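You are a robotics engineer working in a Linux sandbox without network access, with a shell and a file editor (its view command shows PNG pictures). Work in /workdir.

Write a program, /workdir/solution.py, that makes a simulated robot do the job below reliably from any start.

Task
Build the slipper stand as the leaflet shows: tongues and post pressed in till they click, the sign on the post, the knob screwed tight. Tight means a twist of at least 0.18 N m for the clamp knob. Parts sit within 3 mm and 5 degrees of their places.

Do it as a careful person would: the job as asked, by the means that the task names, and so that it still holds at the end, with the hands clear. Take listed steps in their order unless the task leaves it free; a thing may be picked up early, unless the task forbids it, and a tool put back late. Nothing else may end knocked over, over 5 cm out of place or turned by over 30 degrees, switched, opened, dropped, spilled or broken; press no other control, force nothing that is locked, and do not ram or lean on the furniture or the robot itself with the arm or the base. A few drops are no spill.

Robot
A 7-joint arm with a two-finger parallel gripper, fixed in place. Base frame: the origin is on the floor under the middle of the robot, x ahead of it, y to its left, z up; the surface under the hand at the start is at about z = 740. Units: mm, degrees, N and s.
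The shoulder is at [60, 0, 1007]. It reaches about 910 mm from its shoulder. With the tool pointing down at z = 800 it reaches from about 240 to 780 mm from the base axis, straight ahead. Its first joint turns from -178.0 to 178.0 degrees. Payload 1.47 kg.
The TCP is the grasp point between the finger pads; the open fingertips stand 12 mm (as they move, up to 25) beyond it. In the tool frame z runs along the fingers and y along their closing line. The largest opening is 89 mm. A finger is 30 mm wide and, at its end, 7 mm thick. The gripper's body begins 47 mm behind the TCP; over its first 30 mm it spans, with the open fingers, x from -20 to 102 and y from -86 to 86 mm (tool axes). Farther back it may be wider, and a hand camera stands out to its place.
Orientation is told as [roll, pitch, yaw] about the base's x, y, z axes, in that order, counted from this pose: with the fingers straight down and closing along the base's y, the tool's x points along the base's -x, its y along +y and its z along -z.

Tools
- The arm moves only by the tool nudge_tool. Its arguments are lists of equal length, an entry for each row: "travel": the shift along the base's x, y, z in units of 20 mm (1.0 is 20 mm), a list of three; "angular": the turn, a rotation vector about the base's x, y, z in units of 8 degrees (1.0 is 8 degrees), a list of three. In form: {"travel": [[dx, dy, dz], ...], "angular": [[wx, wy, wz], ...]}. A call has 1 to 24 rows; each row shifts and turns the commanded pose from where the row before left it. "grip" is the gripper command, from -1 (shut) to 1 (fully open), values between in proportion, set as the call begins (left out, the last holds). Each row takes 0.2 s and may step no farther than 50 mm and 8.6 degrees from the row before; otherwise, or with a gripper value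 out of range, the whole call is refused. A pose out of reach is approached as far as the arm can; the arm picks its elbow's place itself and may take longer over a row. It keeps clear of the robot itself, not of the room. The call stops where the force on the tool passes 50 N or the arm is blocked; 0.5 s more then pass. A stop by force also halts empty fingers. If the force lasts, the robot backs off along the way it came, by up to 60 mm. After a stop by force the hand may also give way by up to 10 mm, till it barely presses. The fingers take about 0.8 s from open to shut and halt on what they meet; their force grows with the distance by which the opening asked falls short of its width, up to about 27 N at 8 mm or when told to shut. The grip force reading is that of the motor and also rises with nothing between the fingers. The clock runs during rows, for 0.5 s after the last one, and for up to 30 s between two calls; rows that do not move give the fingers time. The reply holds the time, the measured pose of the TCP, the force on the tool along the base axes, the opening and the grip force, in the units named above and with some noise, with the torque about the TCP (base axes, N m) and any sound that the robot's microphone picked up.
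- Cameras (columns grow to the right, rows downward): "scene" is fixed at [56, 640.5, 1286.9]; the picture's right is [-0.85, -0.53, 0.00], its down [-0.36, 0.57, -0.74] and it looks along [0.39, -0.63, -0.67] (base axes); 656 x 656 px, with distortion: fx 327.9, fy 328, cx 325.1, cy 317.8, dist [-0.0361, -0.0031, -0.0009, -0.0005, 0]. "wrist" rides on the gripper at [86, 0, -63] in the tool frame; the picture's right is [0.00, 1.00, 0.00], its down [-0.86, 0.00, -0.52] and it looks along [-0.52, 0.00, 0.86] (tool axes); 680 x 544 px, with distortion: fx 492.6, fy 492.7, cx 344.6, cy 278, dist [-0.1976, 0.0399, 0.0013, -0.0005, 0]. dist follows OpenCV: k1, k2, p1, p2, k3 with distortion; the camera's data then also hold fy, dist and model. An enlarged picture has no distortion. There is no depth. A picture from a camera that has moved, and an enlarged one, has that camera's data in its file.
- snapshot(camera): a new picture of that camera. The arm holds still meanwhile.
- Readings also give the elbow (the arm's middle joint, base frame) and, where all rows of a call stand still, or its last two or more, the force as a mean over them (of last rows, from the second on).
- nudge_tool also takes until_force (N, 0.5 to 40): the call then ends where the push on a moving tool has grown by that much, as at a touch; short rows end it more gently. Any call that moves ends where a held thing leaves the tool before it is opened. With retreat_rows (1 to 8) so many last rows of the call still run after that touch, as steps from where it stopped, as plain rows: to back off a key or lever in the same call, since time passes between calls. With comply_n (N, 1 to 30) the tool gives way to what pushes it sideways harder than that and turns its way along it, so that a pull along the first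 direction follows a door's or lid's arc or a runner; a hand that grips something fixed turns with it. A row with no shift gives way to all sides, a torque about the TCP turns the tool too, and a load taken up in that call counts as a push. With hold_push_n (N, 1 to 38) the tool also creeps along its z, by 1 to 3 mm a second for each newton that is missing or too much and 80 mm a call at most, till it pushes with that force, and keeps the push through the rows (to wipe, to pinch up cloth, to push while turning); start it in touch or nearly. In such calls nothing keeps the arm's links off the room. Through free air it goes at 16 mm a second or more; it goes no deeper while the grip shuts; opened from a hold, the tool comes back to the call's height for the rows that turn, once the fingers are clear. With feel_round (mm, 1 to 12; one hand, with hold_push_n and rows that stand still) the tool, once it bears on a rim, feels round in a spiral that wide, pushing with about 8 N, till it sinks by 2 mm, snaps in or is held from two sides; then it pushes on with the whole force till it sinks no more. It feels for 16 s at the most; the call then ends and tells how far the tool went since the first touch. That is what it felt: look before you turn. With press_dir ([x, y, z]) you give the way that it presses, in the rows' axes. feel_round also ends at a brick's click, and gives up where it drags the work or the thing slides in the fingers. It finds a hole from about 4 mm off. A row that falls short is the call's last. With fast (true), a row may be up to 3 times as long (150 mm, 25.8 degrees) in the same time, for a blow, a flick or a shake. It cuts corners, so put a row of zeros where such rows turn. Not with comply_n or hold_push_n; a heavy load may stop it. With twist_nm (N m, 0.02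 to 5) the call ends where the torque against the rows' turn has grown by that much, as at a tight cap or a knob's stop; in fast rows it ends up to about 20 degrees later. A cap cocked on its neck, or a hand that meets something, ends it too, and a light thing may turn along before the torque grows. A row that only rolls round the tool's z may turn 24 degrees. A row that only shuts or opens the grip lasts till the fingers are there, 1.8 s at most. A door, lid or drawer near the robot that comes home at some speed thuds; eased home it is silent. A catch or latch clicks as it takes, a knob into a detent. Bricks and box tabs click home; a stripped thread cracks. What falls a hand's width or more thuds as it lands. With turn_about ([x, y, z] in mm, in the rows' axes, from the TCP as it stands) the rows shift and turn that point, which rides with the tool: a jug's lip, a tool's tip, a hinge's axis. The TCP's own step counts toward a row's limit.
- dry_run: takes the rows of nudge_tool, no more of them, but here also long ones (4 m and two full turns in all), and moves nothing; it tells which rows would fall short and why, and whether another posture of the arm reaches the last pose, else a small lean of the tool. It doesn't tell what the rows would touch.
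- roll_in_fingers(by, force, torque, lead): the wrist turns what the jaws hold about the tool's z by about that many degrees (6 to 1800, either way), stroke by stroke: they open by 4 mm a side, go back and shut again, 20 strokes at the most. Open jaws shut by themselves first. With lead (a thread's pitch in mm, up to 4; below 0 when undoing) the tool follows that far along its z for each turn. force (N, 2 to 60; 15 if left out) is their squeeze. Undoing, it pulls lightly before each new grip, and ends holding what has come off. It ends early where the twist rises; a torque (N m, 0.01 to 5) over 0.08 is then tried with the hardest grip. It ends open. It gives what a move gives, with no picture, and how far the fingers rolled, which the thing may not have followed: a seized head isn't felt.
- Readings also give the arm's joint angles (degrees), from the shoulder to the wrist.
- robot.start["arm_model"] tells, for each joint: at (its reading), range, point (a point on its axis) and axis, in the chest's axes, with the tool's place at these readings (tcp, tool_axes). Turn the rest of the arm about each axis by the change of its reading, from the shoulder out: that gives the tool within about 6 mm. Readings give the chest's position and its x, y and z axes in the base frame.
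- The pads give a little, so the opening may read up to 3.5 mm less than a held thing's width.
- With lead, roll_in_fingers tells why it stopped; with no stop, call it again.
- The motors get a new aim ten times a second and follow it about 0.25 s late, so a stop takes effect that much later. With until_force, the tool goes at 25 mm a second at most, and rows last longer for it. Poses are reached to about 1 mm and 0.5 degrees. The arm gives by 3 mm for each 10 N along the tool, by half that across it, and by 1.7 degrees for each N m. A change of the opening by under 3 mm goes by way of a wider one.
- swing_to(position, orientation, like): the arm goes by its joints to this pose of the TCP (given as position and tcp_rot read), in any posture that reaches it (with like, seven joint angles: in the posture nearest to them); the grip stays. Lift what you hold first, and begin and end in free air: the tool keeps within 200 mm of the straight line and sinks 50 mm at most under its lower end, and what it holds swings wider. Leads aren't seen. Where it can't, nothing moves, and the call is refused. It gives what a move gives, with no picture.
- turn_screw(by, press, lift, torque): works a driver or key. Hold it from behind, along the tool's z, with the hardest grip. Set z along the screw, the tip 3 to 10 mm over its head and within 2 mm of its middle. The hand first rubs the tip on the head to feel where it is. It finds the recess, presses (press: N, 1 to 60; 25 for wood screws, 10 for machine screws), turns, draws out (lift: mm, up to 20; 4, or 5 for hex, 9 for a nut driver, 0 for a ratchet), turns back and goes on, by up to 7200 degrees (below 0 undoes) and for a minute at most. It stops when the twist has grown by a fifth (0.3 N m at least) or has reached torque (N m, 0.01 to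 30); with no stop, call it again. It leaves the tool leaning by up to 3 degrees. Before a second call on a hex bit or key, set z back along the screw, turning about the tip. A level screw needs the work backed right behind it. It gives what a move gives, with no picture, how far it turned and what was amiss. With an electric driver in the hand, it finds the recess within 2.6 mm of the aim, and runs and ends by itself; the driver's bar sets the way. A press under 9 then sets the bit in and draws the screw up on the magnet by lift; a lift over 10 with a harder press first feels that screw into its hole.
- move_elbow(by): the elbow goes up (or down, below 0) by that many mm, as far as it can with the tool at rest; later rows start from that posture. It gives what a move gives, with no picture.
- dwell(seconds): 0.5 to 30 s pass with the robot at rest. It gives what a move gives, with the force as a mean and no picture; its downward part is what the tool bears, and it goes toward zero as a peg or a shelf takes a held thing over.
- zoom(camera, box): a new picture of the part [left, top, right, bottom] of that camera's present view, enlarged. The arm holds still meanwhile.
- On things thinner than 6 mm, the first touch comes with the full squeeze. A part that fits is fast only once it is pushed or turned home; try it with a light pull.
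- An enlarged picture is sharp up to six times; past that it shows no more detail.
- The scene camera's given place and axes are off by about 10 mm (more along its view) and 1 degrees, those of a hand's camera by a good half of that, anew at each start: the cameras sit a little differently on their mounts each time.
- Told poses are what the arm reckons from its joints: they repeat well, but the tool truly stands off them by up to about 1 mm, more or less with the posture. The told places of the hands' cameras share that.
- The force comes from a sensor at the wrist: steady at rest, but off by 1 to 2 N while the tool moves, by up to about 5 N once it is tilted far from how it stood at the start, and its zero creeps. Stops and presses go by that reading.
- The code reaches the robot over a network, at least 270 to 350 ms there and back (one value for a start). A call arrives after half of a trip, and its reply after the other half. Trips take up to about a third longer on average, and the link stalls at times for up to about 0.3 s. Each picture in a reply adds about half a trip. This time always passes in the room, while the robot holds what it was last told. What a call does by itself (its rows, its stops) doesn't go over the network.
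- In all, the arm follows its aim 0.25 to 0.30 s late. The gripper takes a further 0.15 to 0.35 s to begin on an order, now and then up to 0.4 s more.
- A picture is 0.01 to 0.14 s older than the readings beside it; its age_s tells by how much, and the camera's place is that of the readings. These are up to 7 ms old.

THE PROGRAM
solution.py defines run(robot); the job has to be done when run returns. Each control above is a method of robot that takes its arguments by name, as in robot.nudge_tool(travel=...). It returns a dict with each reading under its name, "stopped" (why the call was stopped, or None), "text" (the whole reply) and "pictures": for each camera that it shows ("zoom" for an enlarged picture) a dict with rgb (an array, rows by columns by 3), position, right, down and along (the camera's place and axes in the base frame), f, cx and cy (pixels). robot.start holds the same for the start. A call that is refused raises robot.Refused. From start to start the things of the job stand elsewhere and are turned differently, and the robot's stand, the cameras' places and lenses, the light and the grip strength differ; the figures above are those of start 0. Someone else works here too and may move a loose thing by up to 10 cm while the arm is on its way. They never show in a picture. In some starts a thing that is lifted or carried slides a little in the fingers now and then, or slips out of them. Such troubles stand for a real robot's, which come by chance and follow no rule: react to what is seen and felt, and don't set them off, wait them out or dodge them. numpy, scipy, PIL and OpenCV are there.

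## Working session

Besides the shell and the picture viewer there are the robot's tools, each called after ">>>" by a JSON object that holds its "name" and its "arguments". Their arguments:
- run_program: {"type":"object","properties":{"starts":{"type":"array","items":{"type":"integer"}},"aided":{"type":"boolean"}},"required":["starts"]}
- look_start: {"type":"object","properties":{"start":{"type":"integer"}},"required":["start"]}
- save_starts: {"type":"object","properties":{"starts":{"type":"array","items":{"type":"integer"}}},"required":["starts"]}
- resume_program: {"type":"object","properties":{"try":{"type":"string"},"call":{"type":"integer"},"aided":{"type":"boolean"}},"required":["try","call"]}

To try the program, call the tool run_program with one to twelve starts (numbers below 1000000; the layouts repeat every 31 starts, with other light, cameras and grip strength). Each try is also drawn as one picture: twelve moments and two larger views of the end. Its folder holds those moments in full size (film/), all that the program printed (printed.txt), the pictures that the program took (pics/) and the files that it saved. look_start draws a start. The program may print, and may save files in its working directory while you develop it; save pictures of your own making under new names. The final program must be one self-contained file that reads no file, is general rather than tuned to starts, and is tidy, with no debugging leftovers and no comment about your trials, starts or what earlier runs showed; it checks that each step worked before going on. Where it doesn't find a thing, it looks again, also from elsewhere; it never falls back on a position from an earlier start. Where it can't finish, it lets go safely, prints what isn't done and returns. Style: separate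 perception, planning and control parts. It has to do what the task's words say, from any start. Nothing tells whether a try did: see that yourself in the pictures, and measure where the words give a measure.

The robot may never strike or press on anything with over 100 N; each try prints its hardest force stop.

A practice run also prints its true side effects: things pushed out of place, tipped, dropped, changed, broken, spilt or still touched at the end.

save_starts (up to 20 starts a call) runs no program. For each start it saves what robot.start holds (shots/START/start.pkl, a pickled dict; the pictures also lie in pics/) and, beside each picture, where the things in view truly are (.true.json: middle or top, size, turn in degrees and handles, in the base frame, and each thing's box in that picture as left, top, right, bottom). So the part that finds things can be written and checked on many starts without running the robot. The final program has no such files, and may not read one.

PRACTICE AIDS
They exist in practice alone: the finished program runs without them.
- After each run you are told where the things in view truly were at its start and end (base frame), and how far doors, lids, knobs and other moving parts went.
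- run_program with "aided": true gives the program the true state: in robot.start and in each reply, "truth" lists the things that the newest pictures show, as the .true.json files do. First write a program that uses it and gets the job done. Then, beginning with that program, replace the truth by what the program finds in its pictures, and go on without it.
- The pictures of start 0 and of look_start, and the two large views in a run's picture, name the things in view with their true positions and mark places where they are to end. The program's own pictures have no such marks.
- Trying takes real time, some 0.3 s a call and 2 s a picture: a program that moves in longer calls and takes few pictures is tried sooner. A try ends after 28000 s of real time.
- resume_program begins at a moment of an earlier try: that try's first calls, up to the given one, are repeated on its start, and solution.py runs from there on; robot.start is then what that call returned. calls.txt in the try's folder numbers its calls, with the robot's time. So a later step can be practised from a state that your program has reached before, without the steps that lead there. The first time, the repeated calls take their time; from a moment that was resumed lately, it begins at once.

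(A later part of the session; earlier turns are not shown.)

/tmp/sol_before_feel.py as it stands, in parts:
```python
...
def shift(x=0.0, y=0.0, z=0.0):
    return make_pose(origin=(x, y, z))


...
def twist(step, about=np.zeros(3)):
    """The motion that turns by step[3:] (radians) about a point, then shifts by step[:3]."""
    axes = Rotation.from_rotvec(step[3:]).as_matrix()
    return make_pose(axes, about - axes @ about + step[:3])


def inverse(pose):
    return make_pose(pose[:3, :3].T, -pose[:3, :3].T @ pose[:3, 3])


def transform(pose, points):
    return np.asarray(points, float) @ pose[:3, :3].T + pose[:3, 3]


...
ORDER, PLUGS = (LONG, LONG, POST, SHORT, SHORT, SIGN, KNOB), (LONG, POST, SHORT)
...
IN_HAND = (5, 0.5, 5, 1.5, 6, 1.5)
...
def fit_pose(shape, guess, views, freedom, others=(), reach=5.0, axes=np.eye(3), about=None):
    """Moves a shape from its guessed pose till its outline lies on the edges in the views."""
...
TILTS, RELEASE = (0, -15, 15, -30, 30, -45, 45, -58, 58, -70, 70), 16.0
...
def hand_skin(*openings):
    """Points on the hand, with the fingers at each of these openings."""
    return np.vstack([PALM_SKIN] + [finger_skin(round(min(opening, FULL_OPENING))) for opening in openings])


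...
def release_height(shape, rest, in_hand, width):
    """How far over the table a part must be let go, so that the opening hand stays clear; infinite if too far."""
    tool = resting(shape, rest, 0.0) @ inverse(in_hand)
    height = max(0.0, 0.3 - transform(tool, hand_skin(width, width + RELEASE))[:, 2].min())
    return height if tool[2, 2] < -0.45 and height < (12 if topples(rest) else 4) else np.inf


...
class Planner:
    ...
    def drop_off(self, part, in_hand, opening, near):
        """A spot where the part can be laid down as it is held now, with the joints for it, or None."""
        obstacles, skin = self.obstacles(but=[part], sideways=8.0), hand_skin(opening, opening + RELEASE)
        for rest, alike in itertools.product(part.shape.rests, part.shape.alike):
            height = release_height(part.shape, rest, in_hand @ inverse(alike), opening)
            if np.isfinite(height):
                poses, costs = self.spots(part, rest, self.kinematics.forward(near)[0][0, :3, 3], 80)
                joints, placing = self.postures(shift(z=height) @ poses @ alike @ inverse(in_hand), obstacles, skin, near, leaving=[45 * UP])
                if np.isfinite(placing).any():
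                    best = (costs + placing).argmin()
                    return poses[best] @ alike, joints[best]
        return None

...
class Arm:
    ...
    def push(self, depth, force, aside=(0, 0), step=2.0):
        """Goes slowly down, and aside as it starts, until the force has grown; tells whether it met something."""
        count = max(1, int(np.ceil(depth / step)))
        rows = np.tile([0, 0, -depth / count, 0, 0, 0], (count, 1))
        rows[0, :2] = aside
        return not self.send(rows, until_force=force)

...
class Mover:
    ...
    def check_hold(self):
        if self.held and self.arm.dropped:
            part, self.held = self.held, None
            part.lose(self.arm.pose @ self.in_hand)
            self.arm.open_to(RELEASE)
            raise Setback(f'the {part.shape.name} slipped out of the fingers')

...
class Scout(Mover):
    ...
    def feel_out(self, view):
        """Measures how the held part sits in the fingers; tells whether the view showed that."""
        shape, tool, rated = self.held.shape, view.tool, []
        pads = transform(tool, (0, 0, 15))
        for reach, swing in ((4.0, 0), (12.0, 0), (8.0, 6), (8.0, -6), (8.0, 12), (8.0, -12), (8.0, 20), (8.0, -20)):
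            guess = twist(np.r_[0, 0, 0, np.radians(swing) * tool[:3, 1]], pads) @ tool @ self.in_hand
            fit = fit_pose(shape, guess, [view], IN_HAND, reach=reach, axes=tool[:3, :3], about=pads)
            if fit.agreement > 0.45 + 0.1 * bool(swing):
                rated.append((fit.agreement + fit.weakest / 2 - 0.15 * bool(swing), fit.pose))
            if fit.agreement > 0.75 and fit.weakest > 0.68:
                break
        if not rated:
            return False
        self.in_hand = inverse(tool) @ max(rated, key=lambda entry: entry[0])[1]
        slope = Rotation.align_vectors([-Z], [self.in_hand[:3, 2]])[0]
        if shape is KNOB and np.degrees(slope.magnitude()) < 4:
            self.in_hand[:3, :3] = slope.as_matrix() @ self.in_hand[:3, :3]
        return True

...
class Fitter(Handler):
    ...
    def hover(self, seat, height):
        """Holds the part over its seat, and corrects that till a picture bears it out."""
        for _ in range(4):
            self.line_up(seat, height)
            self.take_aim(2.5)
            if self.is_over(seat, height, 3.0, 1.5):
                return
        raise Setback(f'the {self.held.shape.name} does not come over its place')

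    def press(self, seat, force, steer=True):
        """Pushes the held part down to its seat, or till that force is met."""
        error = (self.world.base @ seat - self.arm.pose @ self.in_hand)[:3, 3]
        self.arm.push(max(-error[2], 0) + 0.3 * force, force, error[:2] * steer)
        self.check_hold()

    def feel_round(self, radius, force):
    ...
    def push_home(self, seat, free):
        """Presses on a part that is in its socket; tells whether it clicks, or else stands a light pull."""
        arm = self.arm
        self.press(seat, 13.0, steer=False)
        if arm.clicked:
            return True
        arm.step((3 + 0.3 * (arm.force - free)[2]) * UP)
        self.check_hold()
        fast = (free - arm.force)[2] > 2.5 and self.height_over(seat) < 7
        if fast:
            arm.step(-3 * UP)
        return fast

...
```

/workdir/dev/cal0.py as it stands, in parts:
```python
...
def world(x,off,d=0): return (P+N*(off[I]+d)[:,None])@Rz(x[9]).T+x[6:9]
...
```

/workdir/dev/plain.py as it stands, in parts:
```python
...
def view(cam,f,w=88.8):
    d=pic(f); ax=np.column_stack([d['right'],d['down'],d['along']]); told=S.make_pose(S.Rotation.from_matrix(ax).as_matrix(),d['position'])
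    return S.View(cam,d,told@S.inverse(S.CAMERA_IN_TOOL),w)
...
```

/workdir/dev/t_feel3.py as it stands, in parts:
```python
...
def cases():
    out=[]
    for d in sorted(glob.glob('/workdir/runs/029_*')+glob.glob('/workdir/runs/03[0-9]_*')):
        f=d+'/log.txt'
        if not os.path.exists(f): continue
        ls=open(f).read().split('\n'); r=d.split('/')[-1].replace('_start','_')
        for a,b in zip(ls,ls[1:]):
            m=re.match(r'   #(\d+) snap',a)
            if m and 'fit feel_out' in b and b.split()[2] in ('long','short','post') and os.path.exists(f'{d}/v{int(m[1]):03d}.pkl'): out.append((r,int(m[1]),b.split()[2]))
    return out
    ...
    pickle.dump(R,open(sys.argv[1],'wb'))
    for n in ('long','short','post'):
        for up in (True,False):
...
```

```bash
cd /workdir && python3 - <<'E'
def sub(path, a, b):
    s=open(path).read(); assert s.count(a)==1,(path,a,s.count(a)); open(path,'w').write(s.replace(a,b))
sub('src/60_job.py','''        """Measures how the held part sits in the fingers; tells whether the view showed that."""
        shape, tool, rated = self.held.shape, view.tool, []
        pads = transform(tool, (0, 0, 15))
        for reach, swing in ((4.0, 0), (12.0, 0), (8.0, 6), (8.0, -6), (8.0, 12), (8.0, -12), (8.0, 20), (8.0, -20)):
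            guess = twist(np.r_[0, 0, 0, np.radians(swing) * tool[:3, 1]], pads) @ tool @ self.in_hand
            fit = fit_pose(shape, guess, [view], IN_HAND, reach=reach, axes=tool[:3, :3], about=pads)
            if fit.agreement > 0.45 + 0.1 * bool(swing):
                rated.append((fit.agreement + fit.weakest / 2 - 0.15 * bool(swing), fit.pose))
''','''        """Measures how the held part sits in the fingers, where it may have slid or swung; tells whether the view showed that."""
        shape, tool, rated = self.held.shape, view.tool, []
        pads = transform(tool, (0, 0, 15))
        guesses = [(4.0, 0, 0), (12.0, 0, 0)] + [(6.0, slide, 0) for slide in (10, -10) if shape in PLUGS]
        guesses += [(8.0, 0, side * swing) for swing in (3, 6, 12, 20) for side in (1, -1)]
        for reach, slide, swing in guesses:
            guess = twist(np.r_[0, 0, 0, np.radians(swing) * tool[:3, 1]], pads) @ tool @ self.in_hand @ shift(z=slide)
            fit = fit_pose(shape, guess, [view], IN_HAND, reach=reach, axes=tool[:3, :3], about=pads)
            moved = bool(slide or swing)
            if fit.agreement > 0.45 + 0.1 * moved:
                rated.append((fit.agreement + fit.weakest / 2 - 0.15 * moved, fit.pose))
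''')
sub('src/60_job.py','''        """Pushes the held part down to its seat, or till that force is met."""
        error = (self.world.base @ seat - self.arm.pose @ self.in_hand)[:3, 3]
        self.arm.push(max(-error[2], 0) + 0.3 * force, force, error[:2] * steer)
        self.check_hold()
''','''        """Pushes the held part down to its seat, or till that force is met; tells whether it was."""
        error = (self.world.base @ seat - self.arm.pose @ self.in_hand)[:3, 3]
        met = self.arm.push(max(-error[2], 0) + 0.3 * force, force, error[:2] * steer)
        self.check_hold()
        return met
''')
sub('src/60_job.py','''        self.press(seat, 13.0, steer=False)
        if arm.clicked:
            return True
''','''        for _ in range(4):
            if self.press(seat, 13.0, steer=False) or arm.clicked:
                break
        if arm.clicked:
            return True
''')
sub('src/40_planning.py','''        """A spot where the part can be laid down as it is held now, with the joints for it, or None."""
        obstacles, skin = self.obstacles(but=[part], sideways=8.0), hand_skin(opening, opening + RELEASE)
        for rest, alike in itertools.product(part.shape.rests, part.shape.alike):
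            height = release_height(part.shape, rest, in_hand @ inverse(alike), opening)
''','''        """A spot where the part can be laid down as it is held now, if need be one end first, with the joints for it, or None."""
        obstacles, skin = self.obstacles(but=[part], sideways=8.0), hand_skin(opening, opening + RELEASE)
        for dip, rest, alike in itertools.product((0, 4, -4, 10, -10, 20, -20, 35, -35), part.shape.rests, part.shape.alike):
            if dip:
                rest = rest @ twist(np.r_[0, 0, 0, np.radians(dip) * (alike @ inverse(in_hand))[:3, 1]])
            height = release_height(part.shape, rest, in_hand @ inverse(alike), opening)
''')
E
./build.sh; cd dev; sed -i "s/b.split()\[2\] in ('long','short','post') and //; s/for n in ('long','short','post'):/for n in ('long','short','post','sign','knob'):/" t_feel3.py
OMP_NUM_THREADS=1 python3 t_feel3.py /tmp/f2.pkl; cp ../solution.py /tmp/new.py; cp /tmp/sol_before_feel.py ../solution.py; echo BEFORE;  OMP_NUM_THREADS=1 python3 t_feel3.py /tmp/f0b.pkl sign knob; cp /tmp/new.py ../solution.py; cat cases.py | head -40
```

```text
long upright 125 logged: med 2.0 >4:5 >7:0 fail 0 | disturbed(250): med 2.1 >4:9 >7:1 fail 0 t 0.03
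long lying 62 logged: med 1.6 >4:2 >7:0 fail 0 | disturbed(124): med 1.7 >4:8 >7:2 fail 0 t 0.02
short upright 121 logged: med 2.1 >4:3 >7:0 fail 0 | disturbed(242): med 2.1 >4:6 >7:0 fail 0 t 0.02
short lying 59 logged: med 1.9 >4:1 >7:0 fail 0 | disturbed(118): med 2.0 >4:5 >7:0 fail 0 t 0.07
post upright 63 logged: med 1.7 >4:1 >7:0 fail 0 | disturbed(126): med 1.8 >4:6 >7:1 fail 0 t 0.05
post lying 19 logged: med 2.4 >4:2 >7:0 fail 0 | disturbed(38): med 2.7 >4:10 >7:2 fail 0 t 0.17
sign upright 90 logged: med 1.9 >4:1 >7:0 fail 0 | disturbed(180): med 1.9 >4:4 >7:1 fail 1 t 0.02
knob upright 69 logged: med 1.9 >4:3 >7:0 fail 0 | disturbed(138): med 2.0 >4:5 >7:0 fail 0 t 0.06
knob lying 3 logged: med 2.2 >4:0 >7:0 fail 0 | disturbed(6): med 2.2 >4:0 >7:0 fail 0 t 0.06
BEFORE
sign upright 90 logged: med 1.9 >4:1 >7:0 fail 0 | disturbed(180): med 1.9 >4:4 >7:1 fail 1 t 0.02
knob upright 69 logged: med 1.9 >4:3 >7:0 fail 0 | disturbed(138): med 2.0 >4:5 >7:0 fail 0 t 0.05
knob lying 3 logged: med 2.2 >4:0 >7:0 fail 0 | disturbed(6): med 2.2 >4:0 >7:0 fail 0 t 0.06
from viz import *
import re,os,time
def world_at(run,n,cells=True):
    d=pickle.load(open(f'{rundir(run)}/v{n:03d}.pkl','rb')); w=S.World(d['level']); w.base=d['base']
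    for p,(pose,seat) in zip(w.parts,d['parts']): p.pose,p.seat=pose,seat
    ss=sorted(int(os.path.basename(f)[1:-4]) for f in glob.glob(rundir(run)+'/s*.pkl'))
    first=pickle.load(open(f'{rundir(run)}/s{ss[0]:03d}.pkl','rb'))['cells']
    w.cells=pickle.load(open(f'{rundir(run)}/s{max([s for s in ss if s<=n]+ss[:1]):03d}.pkl','rb'))['cells']
    w.clutter=np.isin(first,(w.UNSEEN,w.TAKEN))
    return w
def events(run):
    snaps=[]; out=[]
    for l in open(rundir(run)+'/log.txt'):
        m=re.match(r'   #(\d+) snap',l)
        if m: snaps.append(int(m[1]))
        elif l.startswith('  survey'): out.append(('survey',run,snaps[-6:],eval(l[l.index('['):]))); snaps=[]
        elif l.startswith('  inspect'):
            m=re.match(r"  inspect \S+ \('(.*?)', array\(\[(.*?)\]\), (\w+)",l); out.append(('inspect',run,snaps[-4:],m[1],np.array(eval(m[2])),m[3]=='True')); snaps=[]
        elif l.startswith('=='): snaps=[]
    return out
def true_loose(views,w,name):
    T={}
    for v in views:
        for t in v.d['truth'] or ():
            if NAMES[name] in t['name']: T[tuple(t['centre'])]=t
    known=[S.transform(w.pose_of(p),p.shape.middle) for p in w.parts if p.shape.name==name and w.pose_of(p) is not None]
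    return [t for t in T.values() if all(np.linalg.norm(k-t['centre'])>8 for k in known)]
def inspect_case(run,n):
    e=next(e for e in events(run) if e[0]=='inspect' and e[2] and e[2][-1]>=n-3)
    V=[load(run,k) for k in e[2]]; w=world_at(run,e[2][-1]); return e,V,w
```

```bash
cd /workdir && ls && cat build.sh && wc -l src/* solution.py && ls dev
```

```text
build.sh
dev
log.txt
pics
runs
shots
solution.py
src
start0
#!/bin/bash
cd /workdir; python3 - "$@" <<'PY'
import glob,sys
parts=[open(f).read().strip('\n') for f in sorted(glob.glob('src/*.py'))+sys.argv[1:]]
open('solution.py','w').write('\n\n\n'.join(parts)+'\n')
PY
   255 src/10_models.py
   593 src/20_perception.py
   155 src/30_world.py
   577 src/40_planning.py
   122 src/50_control.py
   653 src/60_job.py
  2365 solution.py
  4720 total
cal0.py
cam0.py
cases.py
col.py
drops.py
drops2.py
ev.sh
exp_common.py
feas.py
hooks.py
kin.py
lib0.py
log.sh
log.txt
maps.py
meas.py
mj.py
mount6.npy
plain.py
presses.py
presses2.py
quiet.py
r1.py
run_a.py
run_b.py
run_c.py
run_exp1.py
sign_face.py
slips.py
src_before_recovery
st.py
t_base.py
t_cal.py
t_dbg.py
t_detect.py
t_fall.py
t_feel.py
t_feel2.py
t_feel3.py
t_feel4.py
t_ik.py
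t_insp.py
t_k6.py
t_k7.py
t_k8.py
t_kmap.py
t_one.py
t_p1.py
t_plan.py
t_prof.py
t_q.py
t_reach.py
t_sd.py
t_seat.py
t_seq.py
t_set.py
t_set2.py
t_show.py
t_show2.py
t_st.py
t_stroke.py
t_surv.py
t_sv.py
t_sw.py
t_sw2.py
tile.py
v.py
viz.py
x_drag.py
x_swing.py
z.py
```

```bash
cd /workdir && cat src/40_planning*
```

```text
# ======================================================================================
# Planning
# ======================================================================================

TOOL_DOWN = make_pose(np.diag([-1.0, 1.0, -1.0]))
TILTS, RELEASE = (0, -15, 15, -30, 30, -45, 45, -58, 58, -70, 70), 16.0
LEANS = {LONG: (16,), SHORT: (16,), POST: (8, 16), SIGN: (16,), KNOB: (16, 30)}
APPROACH = {LONG: 51.0, SHORT: 51.0, POST: 51.0, SIGN: 62.0, KNOB: 38.0}
# For each slant of the hand, how far from its tenon a part is held.
STATIONS = {LONG: {48: 122, 60: 122}, SHORT: {48: 94, 54: 94, 60: 94}, POST: {48: 120, 54: 140, 60: 158}}


class Kinematics:
    """The arm's chain, solved for many poses at once. Joint angles are in radians."""

    LOW = np.radians([-160, -60, -125, 20, -165, -80, -168])
    HIGH = np.radians([160, 85, 125, 168, 165, 160, 168])
    IDLE_STEPS = np.array([0, -0.06, 0.06, -0.2, 0.2])

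    def __init__(self, start):
        model = start['arm_model']
        chest = make_pose(np.array(start['chest axes'], float).T, start['chest position'])
        self.zero = np.radians(model['at'])
        self.points = transform(chest, model['point'])
        self.axes = unit(np.array(model['axis']) @ chest[:3, :3].T)
        self.tool = chest @ make_pose(Rotation.from_matrix(np.array(model['tool_axes']).T).as_matrix(), model['tcp'])
        self.cross = np.array([np.cross(np.eye(3), axis) for axis in self.axes])

    def forward(self, joints):
        """Tool poses, and a point and the axis of each joint."""
        angles = np.atleast_2d(joints) - self.zero
        sin, versin = np.sin(angles)[..., None, None], 1 - np.cos(angles)[..., None, None]
        turned, moved = np.tile(np.eye(3), (len(angles), 1, 1)), np.zeros((len(angles), 3))
        points, axes = np.empty((2, len(angles), 7, 3))
        for j, cross in enumerate(self.cross):
            points[:, j], axes[:, j] = turned @ self.points[j] + moved, turned @ self.axes[j]
            turned = turned @ (np.eye(3) + sin[:, j] * cross + versin[:, j] * (cross @ cross))
            moved = points[:, j] - turned @ self.points[j]
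        poses = np.tile(np.eye(4), (len(angles), 1, 1))
        poses[:, :3, :3], poses[:, :3, 3] = turned @ self.tool[:3, :3], turned @ self.tool[:3, 3] + moved
        return poses, points, axes

    def converge(self, poses, joints, rounds=28, ease=True):
        """Joints near the given ones that reach the poses, and which of them do.

        With ease, the one motion that leaves the tool where it is goes to lessen the strain. Without,
        the joints go as they do when the tool moves in a straight line.
        """
        joints = np.array(joints, float)
        idle = np.tile([0.5, 0.1, -0.7, 0.0, 0.4, 0.1, -0.2], (len(joints), 1))[..., None]
        for round_ in range(rounds):
            now, points, axes = self.forward(joints)
            spin = Rotation.from_matrix(poses[:, :3, :3] @ now[:, :3, :3].transpose(0, 2, 1)).as_rotvec()
            error = np.hstack([(poses[:, :3, 3] - now[:, :3, 3]) / 300, spin])[..., None]
            columns = np.concatenate([np.cross(axes, now[:, None, :3, 3] - points) / 300, axes], axis=2)
            for again in (False, True):
                rows = columns.transpose(0, 2, 1)
                steps = columns @ np.linalg.solve(rows @ columns + 1e-3 * np.eye(6), np.concatenate([error, rows @ idle], axis=2))
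                step = steps[..., 0]
                if not again:
                    idle = unit(idle[..., 0] - steps[..., 1])[..., None]
                    columns[((joints <= self.LOW) & (step < 0)) | ((joints >= self.HIGH) & (step > 0))] = 0
            joints += step * np.minimum(1, (0.6 if ease else 0.1) / (np.abs(step).max(1, keepdims=True) + 1e-9))
            if ease and 3 < round_ < rounds - 5:
                options = joints + self.IDLE_STEPS[:, None, None] * idle[..., 0]
                joints = options[self.strain(options).argmin(0), np.arange(len(joints))]
            joints = np.clip(joints, self.LOW, self.HIGH)
        return joints, np.linalg.norm(error, axis=(1, 2)) < 2e-3

    def solutions(self, poses, near=None):
        """Several postures for each pose and their costs; the cost is infinite for a miss."""
        azimuth = np.arctan2(poses[:, 1, 3], poses[:, 0, 3] - self.points[0, 0])
        seeds = np.radians([[0, 20, 0, 100, roll, pitch, spin] for spin in (-110, 0, 110)
                            for roll, pitch in ((-60, 60), (60, 60), (0, -20))]
                           + [[-60 * side, 30, 60 * side, 130, 70 * side, -30, 100 * side] for side in (-1, 1)])
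        seeds = seeds + azimuth[:, None, None] * np.eye(7)[0]
        joints, reached = self.converge(np.repeat(poses, seeds.shape[1], axis=0), seeds.reshape(-1, 7))
        cost = np.where(reached, self.strain(joints) + (0 if near is None else self.effort(joints, near)), np.inf)
        return joints.reshape(seeds.shape), cost.reshape(seeds.shape[:2])

    def solve(self, pose, near):
        """The best posture for a pose, or None."""
        (joints,), (cost,) = self.solutions(pose[None], near)
        return joints[cost.argmin()] if np.isfinite(cost.min()) else None

    def adapt(self, pose, joints):
        """The posture for a pose that is nearest to the given one, or None."""
        (adapted,), (reached,) = self.converge(pose[None], [joints], ease=False)
        return adapted if reached else None

    @staticmethod
    def strain(joints):
        """How awkward postures are: near a limit, stretched, folded, with the elbow out or the wrist straight.

        With a straight wrist two of its joints are in line, and the arm cannot hold the tool steady.
        """
        _, lift, swivel, bend, roll, pitch, spin = np.moveaxis(np.degrees(joints), -1, 0)
        over = np.array([(np.abs(spin) - 120) / 25, (np.abs(roll) - 70) / 45, (60 - bend) / 18, (bend - 145) / 12,
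                         (32 - np.abs(pitch)) / 8, -pitch / 70, (pitch - 120) / 20, (-25 - lift) / 20,
                         np.abs(swivel) / 80, np.abs(lift * np.sin(np.radians(swivel))) / 22])
        return (np.maximum(over, 0) ** 2).sum(0)

    @staticmethod
    def effort(joints, others):
        return 0.15 * (np.abs(joints - others) * (2.5, 1.5, 1, 1, 1, 1, 1)).sum(-1)


def box_skin(corners, spacing):
    """Points along the edges of a box."""
    low, high = corners.min(0), corners.max(0)
    ticks = [np.linspace(a, b, int(np.ceil((b - a) / spacing)) + 1) for a, b in zip(low, high)]
    grid = np.array(list(itertools.product(*ticks)))
    return grid[(np.isclose(grid, low) | np.isclose(grid, high)).sum(1) >= 2]


PALM_SKIN = np.vstack([box_skin(corners, 11) for corners in palm_boxes()])


@functools.cache
def finger_skin(opening):
    return np.vstack([box_skin(corners, 6) for corners in finger_boxes(opening)])


def hand_skin(*openings):
    """Points on the hand, with the fingers at each of these openings."""
    return np.vstack([PALM_SKIN] + [finger_skin(round(min(opening, FULL_OPENING))) for opening in openings])


def way_out(tool):
    """The most upward direction in which the fingers slide off what is between them."""
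    return unit(UP - tool[:3, 1] * tool[2, 1])


class Obstacles:
    """The height map grown by margins, for checking the hand and the arm against it.

    Below the eaves, which is the underside of the mounted sign, a second map holds that leaves the sign out.
    """

    BALL = np.vstack([[0, 0, -1], *[[r * np.cos(a), r * np.sin(a), -np.sqrt(1 - r * r)]
                                    for r in (0.7, 1.0) for a in np.arange(8) * np.pi / 4]])

    def __init__(self, world, but, sideways, above, slack):
        signs = world.mounted(SIGN)
        maps = [world.heights(but)] + [world.heights([*but, sign]) for sign in signs]
        self.world, self.robot_radius = world, 150 - 3 * slack
        self.eaves = world.pose_of(signs[0])[2, 3] - sideways if signs else -np.inf
        self.near = np.array([cv2.dilate(heights, disc(sideways / world.CELL)) + above for heights in maps])
        self.far = cv2.dilate(maps[0], disc((16 - slack) / world.CELL)) + 10 - slack

    def hand_depths(self, poses, skin):
        """How deep each point of the hand is in something, at each pose."""
        points = skin @ poses[:, :3, :3].transpose(0, 2, 1) + poses[:, None, :3, 3]
        in_robot = self.robot_radius - np.hypot(points[..., 0] - 60, points[..., 1])
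        tops = self.near[((points[..., 2] < self.eaves).astype(int), *self.world.index(points))]
        return np.maximum(tops - points[..., 2], in_robot)

    def arm_depths(self, poses, points):
        flange = poses[:, :3, 3] - poses[:, :3, 2] * 170
        wrist = poses[:, :3, 3] - poses[:, :3, 2] * 250
        forearm = [points[:, 4] + (points[:, 3] - points[:, 4]) * k for k in (0, 0.2, 0.4, 0.6, 0.8)]
        balls = [(flange, 48), ((flange + wrist) / 2, 48), (wrist, 55)] + [(centre, 75) for centre in forearm]
        skin = np.concatenate([centre[:, None] + radius * self.BALL for centre, radius in balls], axis=1)
        return self.far[self.world.index(skin)] - skin[..., 2]

    def hand_clear(self, poses, skin):
        clear = (self.hand_depths(poses, skin[::8]) < 0).all(1)
        clear[clear] = (self.hand_depths(poses[clear], skin) < 0).all(1)
        return clear

    def arm_clear(self, poses, points):
        return (self.arm_depths(poses, points) < 0).all(1)


class Grip:
    """Where the tool sits on a part, and how wide the part is there.

    onset turns the part into the pose that it has once the fingers are shut: it may come to lie square to
    the pads, and it may count as one of the turns that look alike.
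    """

    def __init__(self, pose, width, cost, onset):
        self.pose, self.width, self.cost, self.onset = pose, width, cost, onset
        self.opening, self.joints = width + 20, None

    def on(self, part_pose):
        return part_pose @ self.onset @ self.pose


def make_grip(shape, alike, down, across, tilt, station, depth, cost=0.0, lean=0.0):
    """A grip from above, in the part's axes, or None if the hand doesn't fit there or would squeeze the part out.

    The fingers close along across and are tilted about it; their lowest edge is at station along the
    part and at depth under its top. With a lean, the hand rolls about the part's length.
    """
    along = np.cross(across, down)
    z = down * np.cos(np.radians(tilt)) + along * np.sin(np.radians(tilt))
    axes = np.column_stack([np.cross(across, z), across, z])
    lowest = across * (shape.middle @ across) + along * station + down * ((shape.corners @ down).min() + depth)
    tips = lowest + 15 * axes[:, 0] * np.sign(tilt)
    x, y, beyond = ((shape.edge_points - tips) @ axes).T
    surely, between, around = (y[(np.abs(x) < 15.5 + more) & (beyond < more)] for more in (-2.5, 0, 6))
    if len(surely) < 6 or np.ptp(surely) < max(9, np.ptp(around) - 4):
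        return None
    pose = make_pose(axes, tips - fingertip(np.ptp(between)) * z)
    if (np.abs(transform(pose, PALM_SKIN) - shape.middle) < shape.size / 2 + 3).all(1).any():
        return None
    return Grip(pose, np.ptp(between), cost, alike @ twist(np.r_[0, 0, 0, along * np.radians(lean)], shape.middle))


def mounting_grips(shape):
    """The grips in which a part can be mounted.

    Tongues and post are held aslant, so that the hand is aslant too once they stand upright and the
    camera looks at their tenon. Sign and knob are held straight from above.
    """
    if shape not in PLUGS:
        return [make_grip(shape, alike, -Z, Y, 0, 0, 22 if shape is SIGN else 18) for alike in shape.alike]
    depth = min(shape.size[1] - 1.0, 16.0)
    return [make_grip(shape, alike, Y, -X, slant, -station, depth, (slant - 48) / 10)
            for slant, station in STATIONS[shape].items() for alike in shape.alike]


def carrying_grips(shape, pose):
    """Grips for moving a part from where it lies or leans to a better place."""
    sides = [X, Z] if shape is KNOB else [axis for axis in (X, Y, Z) if shape.size @ axis < 60]
    leans = [0, *LEANS[shape], *np.negative(LEANS[shape])]
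    best = Z * STATIONS[shape][48] if shape in PLUGS else shape.middle
    grips = []
    for alike, side, down in itertools.product(shape.alike, sides, (X, Y, Z, -X, -Y, -Z)):
        uprightness = -(pose @ alike)[2, :3] @ down
        if side @ down or uprightness < 0.5:
            continue
        height = abs(shape.size @ down)
        depths = [(min(height - 1, 22), 0.0), (min(height / 2 + 1, 11), 1.5)]
        for across in (side, -side):
            along = np.cross(across, down)
            length = abs(shape.size @ along)
            stride = min(25.0, length / 5)
            offsets = [k * stride for k in range(-5, 6) if abs((best - shape.middle) @ along + k * stride) < length / 2 - 3]
            for tilt, offset, (depth, shallow), lean in itertools.product(TILTS, offsets, depths, leans):
                cost = abs(offset) / stride / 2 + (tilt / 40) ** 2 + shallow + abs(lean) / 6 + 4 * (1 - uprightness)
                if not (lean and (shallow or abs(tilt) > 30)):
                    grips.append(make_grip(shape, alike, down, across, tilt, best @ along + offset, depth - 0.3 * abs(lean), cost, lean))
    return [grip for grip in grips if grip]


def topples(rest):
    return any(rest is other for other in TOPPLING)


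def release_height(shape, rest, in_hand, width):
    """How far over the table a part must be let go, so that the opening hand stays clear; infinite if too far."""
    tool = resting(shape, rest, 0.0) @ inverse(in_hand)
    height = max(0.0, 0.3 - transform(tool, hand_skin(width, width + RELEASE))[:, 2].min())
    return height if tool[2, 2] < -0.45 and height < (12 if topples(rest) else 4) else np.inf


@functools.cache
def onward_grips(shape, rank):
    """A few unlike grips with which a part in one of its later rests can be taken and laid in an earlier one."""
    lying, kept = resting(shape, shape.rests[rank], 0.0), []
    for grip in sorted(carrying_grips(shape, lying), key=lambda grip: grip.cost):
        tool = grip.on(lying)
        if (transform(tool, hand_skin(grip.width, grip.width + 26))[:, 2].min() > 0.3
                and min(release_height(shape, rest, inverse(grip.pose), grip.width) for rest in shape.rests[:rank]) < np.inf
                and all(gap(tool, other.on(lying))[1] > 25 for other in kept)):
            kept.append(grip)
    return kept[:6]


# A part is taken with a grip; to be regripped it is laid at spot, with the arm at joints.
Move = collections.namedtuple('Move', 'part grip spot joints cost')
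# The shut hand goes from start along way, pressing on a part's top to drag it or else pushing it from behind.
Stroke = collections.namedtuple('Stroke', 'part start way pressing joints cost')


@functools.cache
def shut_hands():
    """Tool poses at all slants, the steepest first, with the lowest bit of the shut fingertips at the origin."""
    slants = [np.eye(4)] + [turn('z', azimuth) @ turn('y', slant) for slant in (18, 34, 48, 60, 70) for azimuth in range(0, 360, 20)]
< truncated lines 282-349 >
...break

    def rank_grips(self, part, grips, near, ignoring=()):
        """The best dozen of the grips that can be taken on a part, each with its cost."""
        obstacles, ranked = self.obstacles(but=[part, *ignoring]), []
        clear = self._clear_grips(part, grips, obstacles)
        while len(ranked) < 12 and (batch := list(itertools.islice(clear, 60))):
            joints, costs = self.postures([grip.on(part.pose) for _, grip in batch], obstacles, PALM_SKIN, near, leaving=[45 * UP])
            for (cost, grip), posture, strain in zip(batch, joints, costs):
                if np.isfinite(strain):
                    grip.joints = posture
                    ranked.append((cost + strain, grip))
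        return sorted(ranked, key=lambda entry: entry[0])[:12]

    def spots(self, part, rest, origin, berth):
        """Poses on bare table, with costs: roomy ones near origin and the base are the cheapest."""
        room = self.world.room(but=[part])
        lying = resting(part.shape, rest, self.world.level)
        places = np.array([turn('z', azimuth) @ shift(radius) for radius in range(370, 700, 30) for azimuth in range(-56, 57, 4)])
        detour = sum(np.linalg.norm(places[:, :2, 3] - end[:2], axis=1) for end in (origin, self.world.base[:3, 3])) / 250
        spots = []
        for heading in range(0, 360, 20):
            poses = places @ turn('z', heading) @ lying
            outline = part.shape.skin @ poses[:, :3, :3].transpose(0, 2, 1) + poses[:, None, :3, 3]
            margin = room[self.world.index(outline)].min(1)
            cost = detour + np.maximum(0, berth - margin) / 25 + 2 * (np.abs(places[:, 0, 3] - 520) / 200) ** 2
            best = [i for i in np.argsort(cost) if margin[i] > 18][:22:2]
            spots += [(poses[i], cost[i]) for i in best]
        return np.array([pose for pose, _ in spots]).reshape(-1, 4, 4), np.array([cost for _, cost in spots])

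    def taking(self, part, near):
        """The next move towards mounting a part, or None."""
        finals = self.final_grips(part)
        moves = [Move(part, grip, None, None, cost) for cost, grip in self.rank_grips(part, finals, near)[:1]]
        if not moves or moves[0].cost > min(grip.cost for grip in finals) + 4:
            moves.append(self.relay(part, near, finals, self.obstacles(but=[part], sideways=8.0)))
        return min(filter(None, moves), key=lambda move: move.cost, default=None)

    def clearing(self, part, near):
        """A move that takes a loose neighbour out of the way of a part, or None."""
        grips = carrying_grips(part.shape, part.pose)
        neighbours = [other for other in self.world.parts if other is not part and other.pose is not None]
        for other in () if self.rank_grips(part, grips, near) else neighbours:
            if self.rank_grips(part, grips, near, ignoring=[other]):
                move = self.relay(other, near, self.final_grips(other), self.obstacles([other], 8.0), berth=110)
                if move:
                    return move
        return None

    def relay(self, part, near, finals, obstacles_then, berth=55):
        """A move to a spot at which one of the final grips can be taken, else to one in the next best rest, or None."""
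        shape, grips = part.shape, carrying_grips(part.shape, part.pose)
        for rank, rest in enumerate(shape.rests if finals else ()):
            heights = {grip: release_height(shape, rest, inverse(grip.pose), grip.width) for grip in grips}
            picks = self.rank_grips(part, [grip for grip in grips if np.isfinite(heights[grip])], near)
            if not picks:
                continue
            poses, costs = self.spots(part, rest, transform(part.pose, shape.middle), 130 if rank else berth)
            if len(poses) and not topples(rest):
                onward = onward_grips(shape, rank) if rank else finals[::1 + len(finals) // 6]
                costs += np.min([self._taking_costs(grip, poses, obstacles_then) for grip in onward], axis=0)
            move = self._carry(part, [(cost + heights[grip] / 4, grip, heights[grip]) for cost, grip in picks], poses, costs + 10 * rank)
            if move:
                return move
        return None

    def _taking_costs(self, grip, poses, obstacles):
        """What it would cost to take a part with this grip from each of the poses."""
        skin = hand_skin(grip.width, grip.width + 26)
        return grip.cost + self.postures(grip.on(poses), obstacles, skin, leaving=[60 * UP])[1]

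    def _carry(self, part, picks, spots, costs):
        """The cheapest pair of a grip and a spot, as a move, or None."""
        order = [i for i in np.argsort(costs)[:60] if np.isfinite(costs[i])]
        obstacles, best = self.obstacles(but=[part], sideways=8.0), None
        for cost, grip, height in picks if order else ():
            if best is None or cost + costs[order[0]] < best.cost:
                skin = hand_skin(grip.width, grip.width + RELEASE)
                joints, placing = self.postures(shift(z=height) @ spots[order] @ grip.pose, obstacles, skin, grip.joints, leaving=[45 * UP])
                total = cost + costs[order] + placing
                if total.min() < (best.cost if best else np.inf):
                    best = Move(part, grip, spots[order[total.argmin()]], joints[total.argmin()], total.min())
        return best

    def _escapes(self, part):
        """Level shifts that take a part towards open table within reach, each with what it gains or leads on to."""
        shape, world = part.shape, self.world
        obstacles, room = self.obstacles([part], 0.0, 0.0), np.minimum(world.room([part]), 50)
        core = shape.middle + (shape.skin - shape.middle) * (1 - 7 / shape.size)
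        lengthwise, lengths = bearing(part.pose[:3, shape.size.argmax()]), np.arange(0, 185, 5)
        for heading in np.arange(lengthwise, lengthwise + 360, 20):
            ways = np.outer(lengths, turn('z', heading)[:3, 0])
            points = transform(part.pose, core) + ways[:, None]
            hits = (obstacles.hand_depths(np.array([shift(*way) @ part.pose for way in ways]), core) > 0).sum(1)
            worth = (room[world.index(points)] - np.maximum(np.hypot(points[..., 0], points[..., 1]) - 700, 0)).mean(1)
            gains = np.where(np.maximum.accumulate(hits) > hits[0], -np.inf, worth - worth[0])
            for step in {min(gains.argmax(), most) for most in (6, 12)} - {0, 1}:
                yield ways[step], (gains[step:] * (lengths[step] / lengths[step:]) ** 0.7).max()

    def _touches(self, part):
        """Ways to move a part out with a fingertip: its first place, its way, whether it presses, and the cost."""
        shape, world = part.shape, self.world
        middle, bottom = transform(part.pose, shape.middle), transform(part.pose, shape.corners)[:, 2].min()
        third = part.pose[:3, shape.size.argmax()] * shape.size.max() / 3
        tops = world.stamp(np.zeros(world.CELLS, np.float32), [(shape, part.pose)])
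        flat = np.nonzero((tops > 0) & (cv2.morphologyEx(tops, cv2.MORPH_GRADIENT, disc(2)) < 6))
        flat = np.column_stack([np.transpose(flat) * world.CELL + world.CORNER, tops[flat]])
        for way, gain in self._escapes(part):
            ahead, aside = unit(way), unit(np.cross(way, UP))
            tipping = tops[world.index(flat + np.outer(0.65 * (flat[:, 2] - bottom), ahead))] == 0
            costs = np.abs((flat - middle) @ aside) / 6 + np.abs((flat - middle) @ ahead - 10) / 30 + 5 * tipping
            while costs.min(initial=np.inf) < 7:
                point = flat[costs.argmin()]
                yield point, way, True, costs.min() + 4 * (shape is KNOB) - gain / 8
                costs[np.linalg.norm(flat - point, axis=1) < 16] = np.inf
            for off in (0,) if shape is KNOB else (0, -1, 1):
                line = middle + off * third - np.outer(np.arange(0, 200, 2), ahead)
                behind = line[(tops[world.index(line)] > 0).argmin()]
                for lead, rise in itertools.product((6, 14, 24), (-3, shape.size.min() / 5)):
                    yield behind - lead * ahead + rise * UP, way + lead * ahead, False, 3 * abs(off) + (lead + rise) / 20 - gain / 8

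    def stroke(self, part, near):
        """A stroke of the shut fingertips that takes a part out of a place too tight for a grip, or None."""
        everything, others, skin, strokes = self.obstacles(), self.obstacles([part], 3.0, 1.5), hand_skin(0), []
        for point, way, pressing, cost in sorted(self._touches(part), key=lambda touch: touch[-1]):
            starts = shift(*point) @ shut_hands()
            for offset in [*np.linspace((0, 0, 0), way, 6), 35 * UP, way + 35 * UP]:
                starts = starts[others.hand_clear(shift(*offset) @ starts, skin)]
            starts = starts[everything.hand_clear(shift(z=4 * pressing) @ starts, skin)]
            if not len(starts):
                continue
            starts = starts[::1 + len(starts) // 40]
            joints, costs = self.postures(starts, others, skin, near, leaving=[35 * UP, way])
            costs += cost + 2 * (1 + starts[:, 2, 2]) + [3 * self.failures(start) for start in starts]
            if np.isfinite(costs).any():
                strokes.append(Stroke(part, starts[costs.argmin()], way, pressing, joints[costs.argmin()], costs.min()))
            if len(strokes) >= 10:
                break
        return min(strokes, key=lambda stroke: stroke.cost, default=None)

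    def drop_off(self, part, in_hand, opening, near):
        """A spot where the part can be laid down as it is held now, if need be one end first, with the joints for it, or None."""
        obstacles, skin = self.obstacles(but=[part], sideways=8.0), hand_skin(opening, opening + RELEASE)
        for dip, rest, alike in itertools.product((0, 4, -4, 10, -10, 20, -20, 35, -35), part.shape.rests, part.shape.alike):
            if dip:
                rest = rest @ twist(np.r_[0, 0, 0, np.radians(dip) * (alike @ inverse(in_hand))[:3, 1]])
            height = release_height(part.shape, rest, in_hand @ inverse(alike), opening)
            if np.isfinite(height):
                poses, costs = self.spots(part, rest, self.kinematics.forward(near)[0][0, :3, 3], 80)
                joints, placing = self.postures(shift(z=height) @ poses @ alike @ inverse(in_hand), obstacles, skin, near, leaving=[45 * UP])
                if np.isfinite(placing).any():
                    best = (costs + placing).argmin()
                    return poses[best] @ alike, joints[best]
        return None

    def outlook(self, target, distance, near, skin, slants=(0, 12, 24), yaws=range(0, 360, 30)):
        """A tool pose from which the camera looks down at target, or None.

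        A slant tips the tool towards upright; the first one is the most wanted.
        """
        options = list(itertools.product(yaws, slants))
        poses = [shift(*target) @ turn('z', yaw) @ turn('y', 31 - slant) @ TOOL_DOWN @ make_pose(CAMERA_IN_TOOL[:3, :3])
                 @ shift(y=15, z=-distance) @ inverse(CAMERA_IN_TOOL) for yaw, slant in options]
        _, cost = self.postures(poses, self.obstacles(sideways=24, above=24), skin, near)
        cost += np.abs([slant - slants[0] for _, slant in options]) / 20
        return poses[cost.argmin()] if np.isfinite(cost.min()) else None

    def _exits(self, pose, joints):
        """Ways up and away from a pose, each as a list of postures that begins with its own."""
        inward = -unit(np.r_[pose[:2, 3], 0])
        offsets = [(up, back) for up in (35, 90, 160, 240, 320) for back in (0, 60, 140, -80)]
        poses = np.array([shift(*(up * UP + back * inward)) @ pose for up, back in offsets])
        solved, reached = self.kinematics.converge(poses, np.tile(joints, (len(poses), 1)), ease=False)
        above = {up: posture for (up, back), posture, ok in zip(offsets, solved, reached) if ok and back == 0}
        exits = [[joints]]
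        for (up, back), posture, ok in zip(offsets, solved, reached):
            if ok:
                exits.append([joints] + [above[h] for h in sorted(above) if h < up][:2 if back > 0 else None] + [posture])
        return exits

    def _sweep(self, postures):
        steps = [np.linspace(a, b, int(np.abs(b - a).max() / 0.02) + 2)[1:] for a, b in zip(postures, postures[1:])]
        return self.kinematics.forward(np.vstack([postures[0], *steps]))

    def _depths(self, postures, obstacles, skin):
        poses, points, _ = self._sweep(postures)
        return np.hstack([obstacles.hand_depths(poses, skin), obstacles.arm_depths(poses, points)])

    def _crossings(self, starts, ends):
        """Routes between two sets of exits: first the direct ones, then those with the arm raised in between."""
        def toil(route):
            postures = np.array(route[0] + route[1][::-1])
            strain = self.kinematics.strain(np.array([route[0][-1], route[1][-1]])).sum()
            return self.kinematics.effort(postures[1:], postures[:-1]).sum() + 0.1 * strain

        routes = sorted(itertools.product(starts, ends), key=toil)
        for start, end in routes:
            yield start, [start[-1], end[-1]], end
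        random = np.random.default_rng(0)
        for _ in range(200 if routes else 0):
            start, end = routes[random.integers(len(routes))]
            vias = start[-1] + (end[-1] - start[-1]) * np.sort(random.uniform(-0.4, 1.4, (2, 7)).clip(0, 1), axis=0)
            vias[:, 1:4] = np.radians([random.uniform(-30, 15), 0, random.uniform(70, 120)])
            yield start, [start[-1], *vias, end[-1]], end

    def path(self, pose, joints, goal, skin, like=None):
        """A way from the present pose to goal that is clear of everything, or None.

        It is given as two lists of postures: those that lead out into the open, and those that lead on from there.
        """
        tight = self.obstacles(sideways=0.0, above=-2.0, slack=12.0)
        goal_joints = None if like is None else self.kinematics.adapt(goal, like)
        if goal_joints is None:
            (goal_joints,), (cost,) = self.postures([goal], tight, skin, joints)
            if not np.isfinite(cost):
                return None

        def leads_out(way):
            depths = self._depths(way, tight, skin)
            return (depths < np.maximum(depths[0], 0) + 1).all()

        exits = [list(filter(leads_out, ways)) for ways in (self._exits(pose, joints), self._exits(goal, goal_joints))]
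        for margin, slack in ((22.0, 0.0), (8.0, 6.0)):
            wide = self.obstacles(sideways=margin, above=margin, slack=slack)
            starts, ends = ([way for way in ways if self._depths(way[-1:], wide, skin).max() < 0] for ways in exits)
            for start, across, end in self._crossings(starts, ends):
                if self._depths(across, wide, skin).max() < 0:
                    return start, across + end[-2::-1]
        return None
```

```bash
cd /workdir && cat dev/cases.py && ls runs | tail -8 && ls runs/035*/ | head -30
```

```text
from viz import *
import re,os,time
def world_at(run,n,cells=True):
    d=pickle.load(open(f'{rundir(run)}/v{n:03d}.pkl','rb')); w=S.World(d['level']); w.base=d['base']
    for p,(pose,seat) in zip(w.parts,d['parts']): p.pose,p.seat=pose,seat
    ss=sorted(int(os.path.basename(f)[1:-4]) for f in glob.glob(rundir(run)+'/s*.pkl'))
    first=pickle.load(open(f'{rundir(run)}/s{ss[0]:03d}.pkl','rb'))['cells']
    w.cells=pickle.load(open(f'{rundir(run)}/s{max([s for s in ss if s<=n]+ss[:1]):03d}.pkl','rb'))['cells']
    w.clutter=np.isin(first,(w.UNSEEN,w.TAKEN))
    return w
def events(run):
    snaps=[]; out=[]
    for l in open(rundir(run)+'/log.txt'):
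        m=re.match(r'   #(\d+) snap',l)
        if m: snaps.append(int(m[1]))
        elif l.startswith('  survey'): out.append(('survey',run,snaps[-6:],eval(l[l.index('['):]))); snaps=[]
        elif l.startswith('  inspect'):
            m=re.match(r"  inspect \S+ \('(.*?)', array\(\[(.*?)\]\), (\w+)",l); out.append(('inspect',run,snaps[-4:],m[1],np.array(eval(m[2])),m[3]=='True')); snaps=[]
        elif l.startswith('=='): snaps=[]
    return out
def true_loose(views,w,name):
    T={}
    for v in views:
        for t in v.d['truth'] or ():
            if NAMES[name] in t['name']: T[tuple(t['centre'])]=t
    known=[S.transform(w.pose_of(p),p.shape.middle) for p in w.parts if p.shape.name==name and w.pose_of(p) is not None]
    return [t for t in T.values() if all(np.linalg.norm(k-t['centre'])>8 for k in known)]
def inspect_case(run,n):
    e=next(e for e in events(run) if e[0]=='inspect' and e[2] and e[2][-1]>=n-3)
    V=[load(run,k) for k in e[2]]; w=world_at(run,e[2][-1]); return e,V,w
034_start2028
034_start2029
034_start2030
034_start2031
034_start2032
034_start2033
034_start2034
035_start2027
calls.txt
film
film.png
log.txt
pics
printed.txt
s029.pkl
s057.pkl
s070.pkl
s097.pkl
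s112.pkl
s123.pkl
s151.pkl
s178.pkl
s196.pkl
s227.pkl
s245.pkl
s257.pkl
s271.pkl
s281.pkl
s290.pkl
solution.py
v004.pkl
v006.pkl
v008.pkl
v010.pkl
v012.pkl
v014.pkl
v017.pkl
v022.pkl
```

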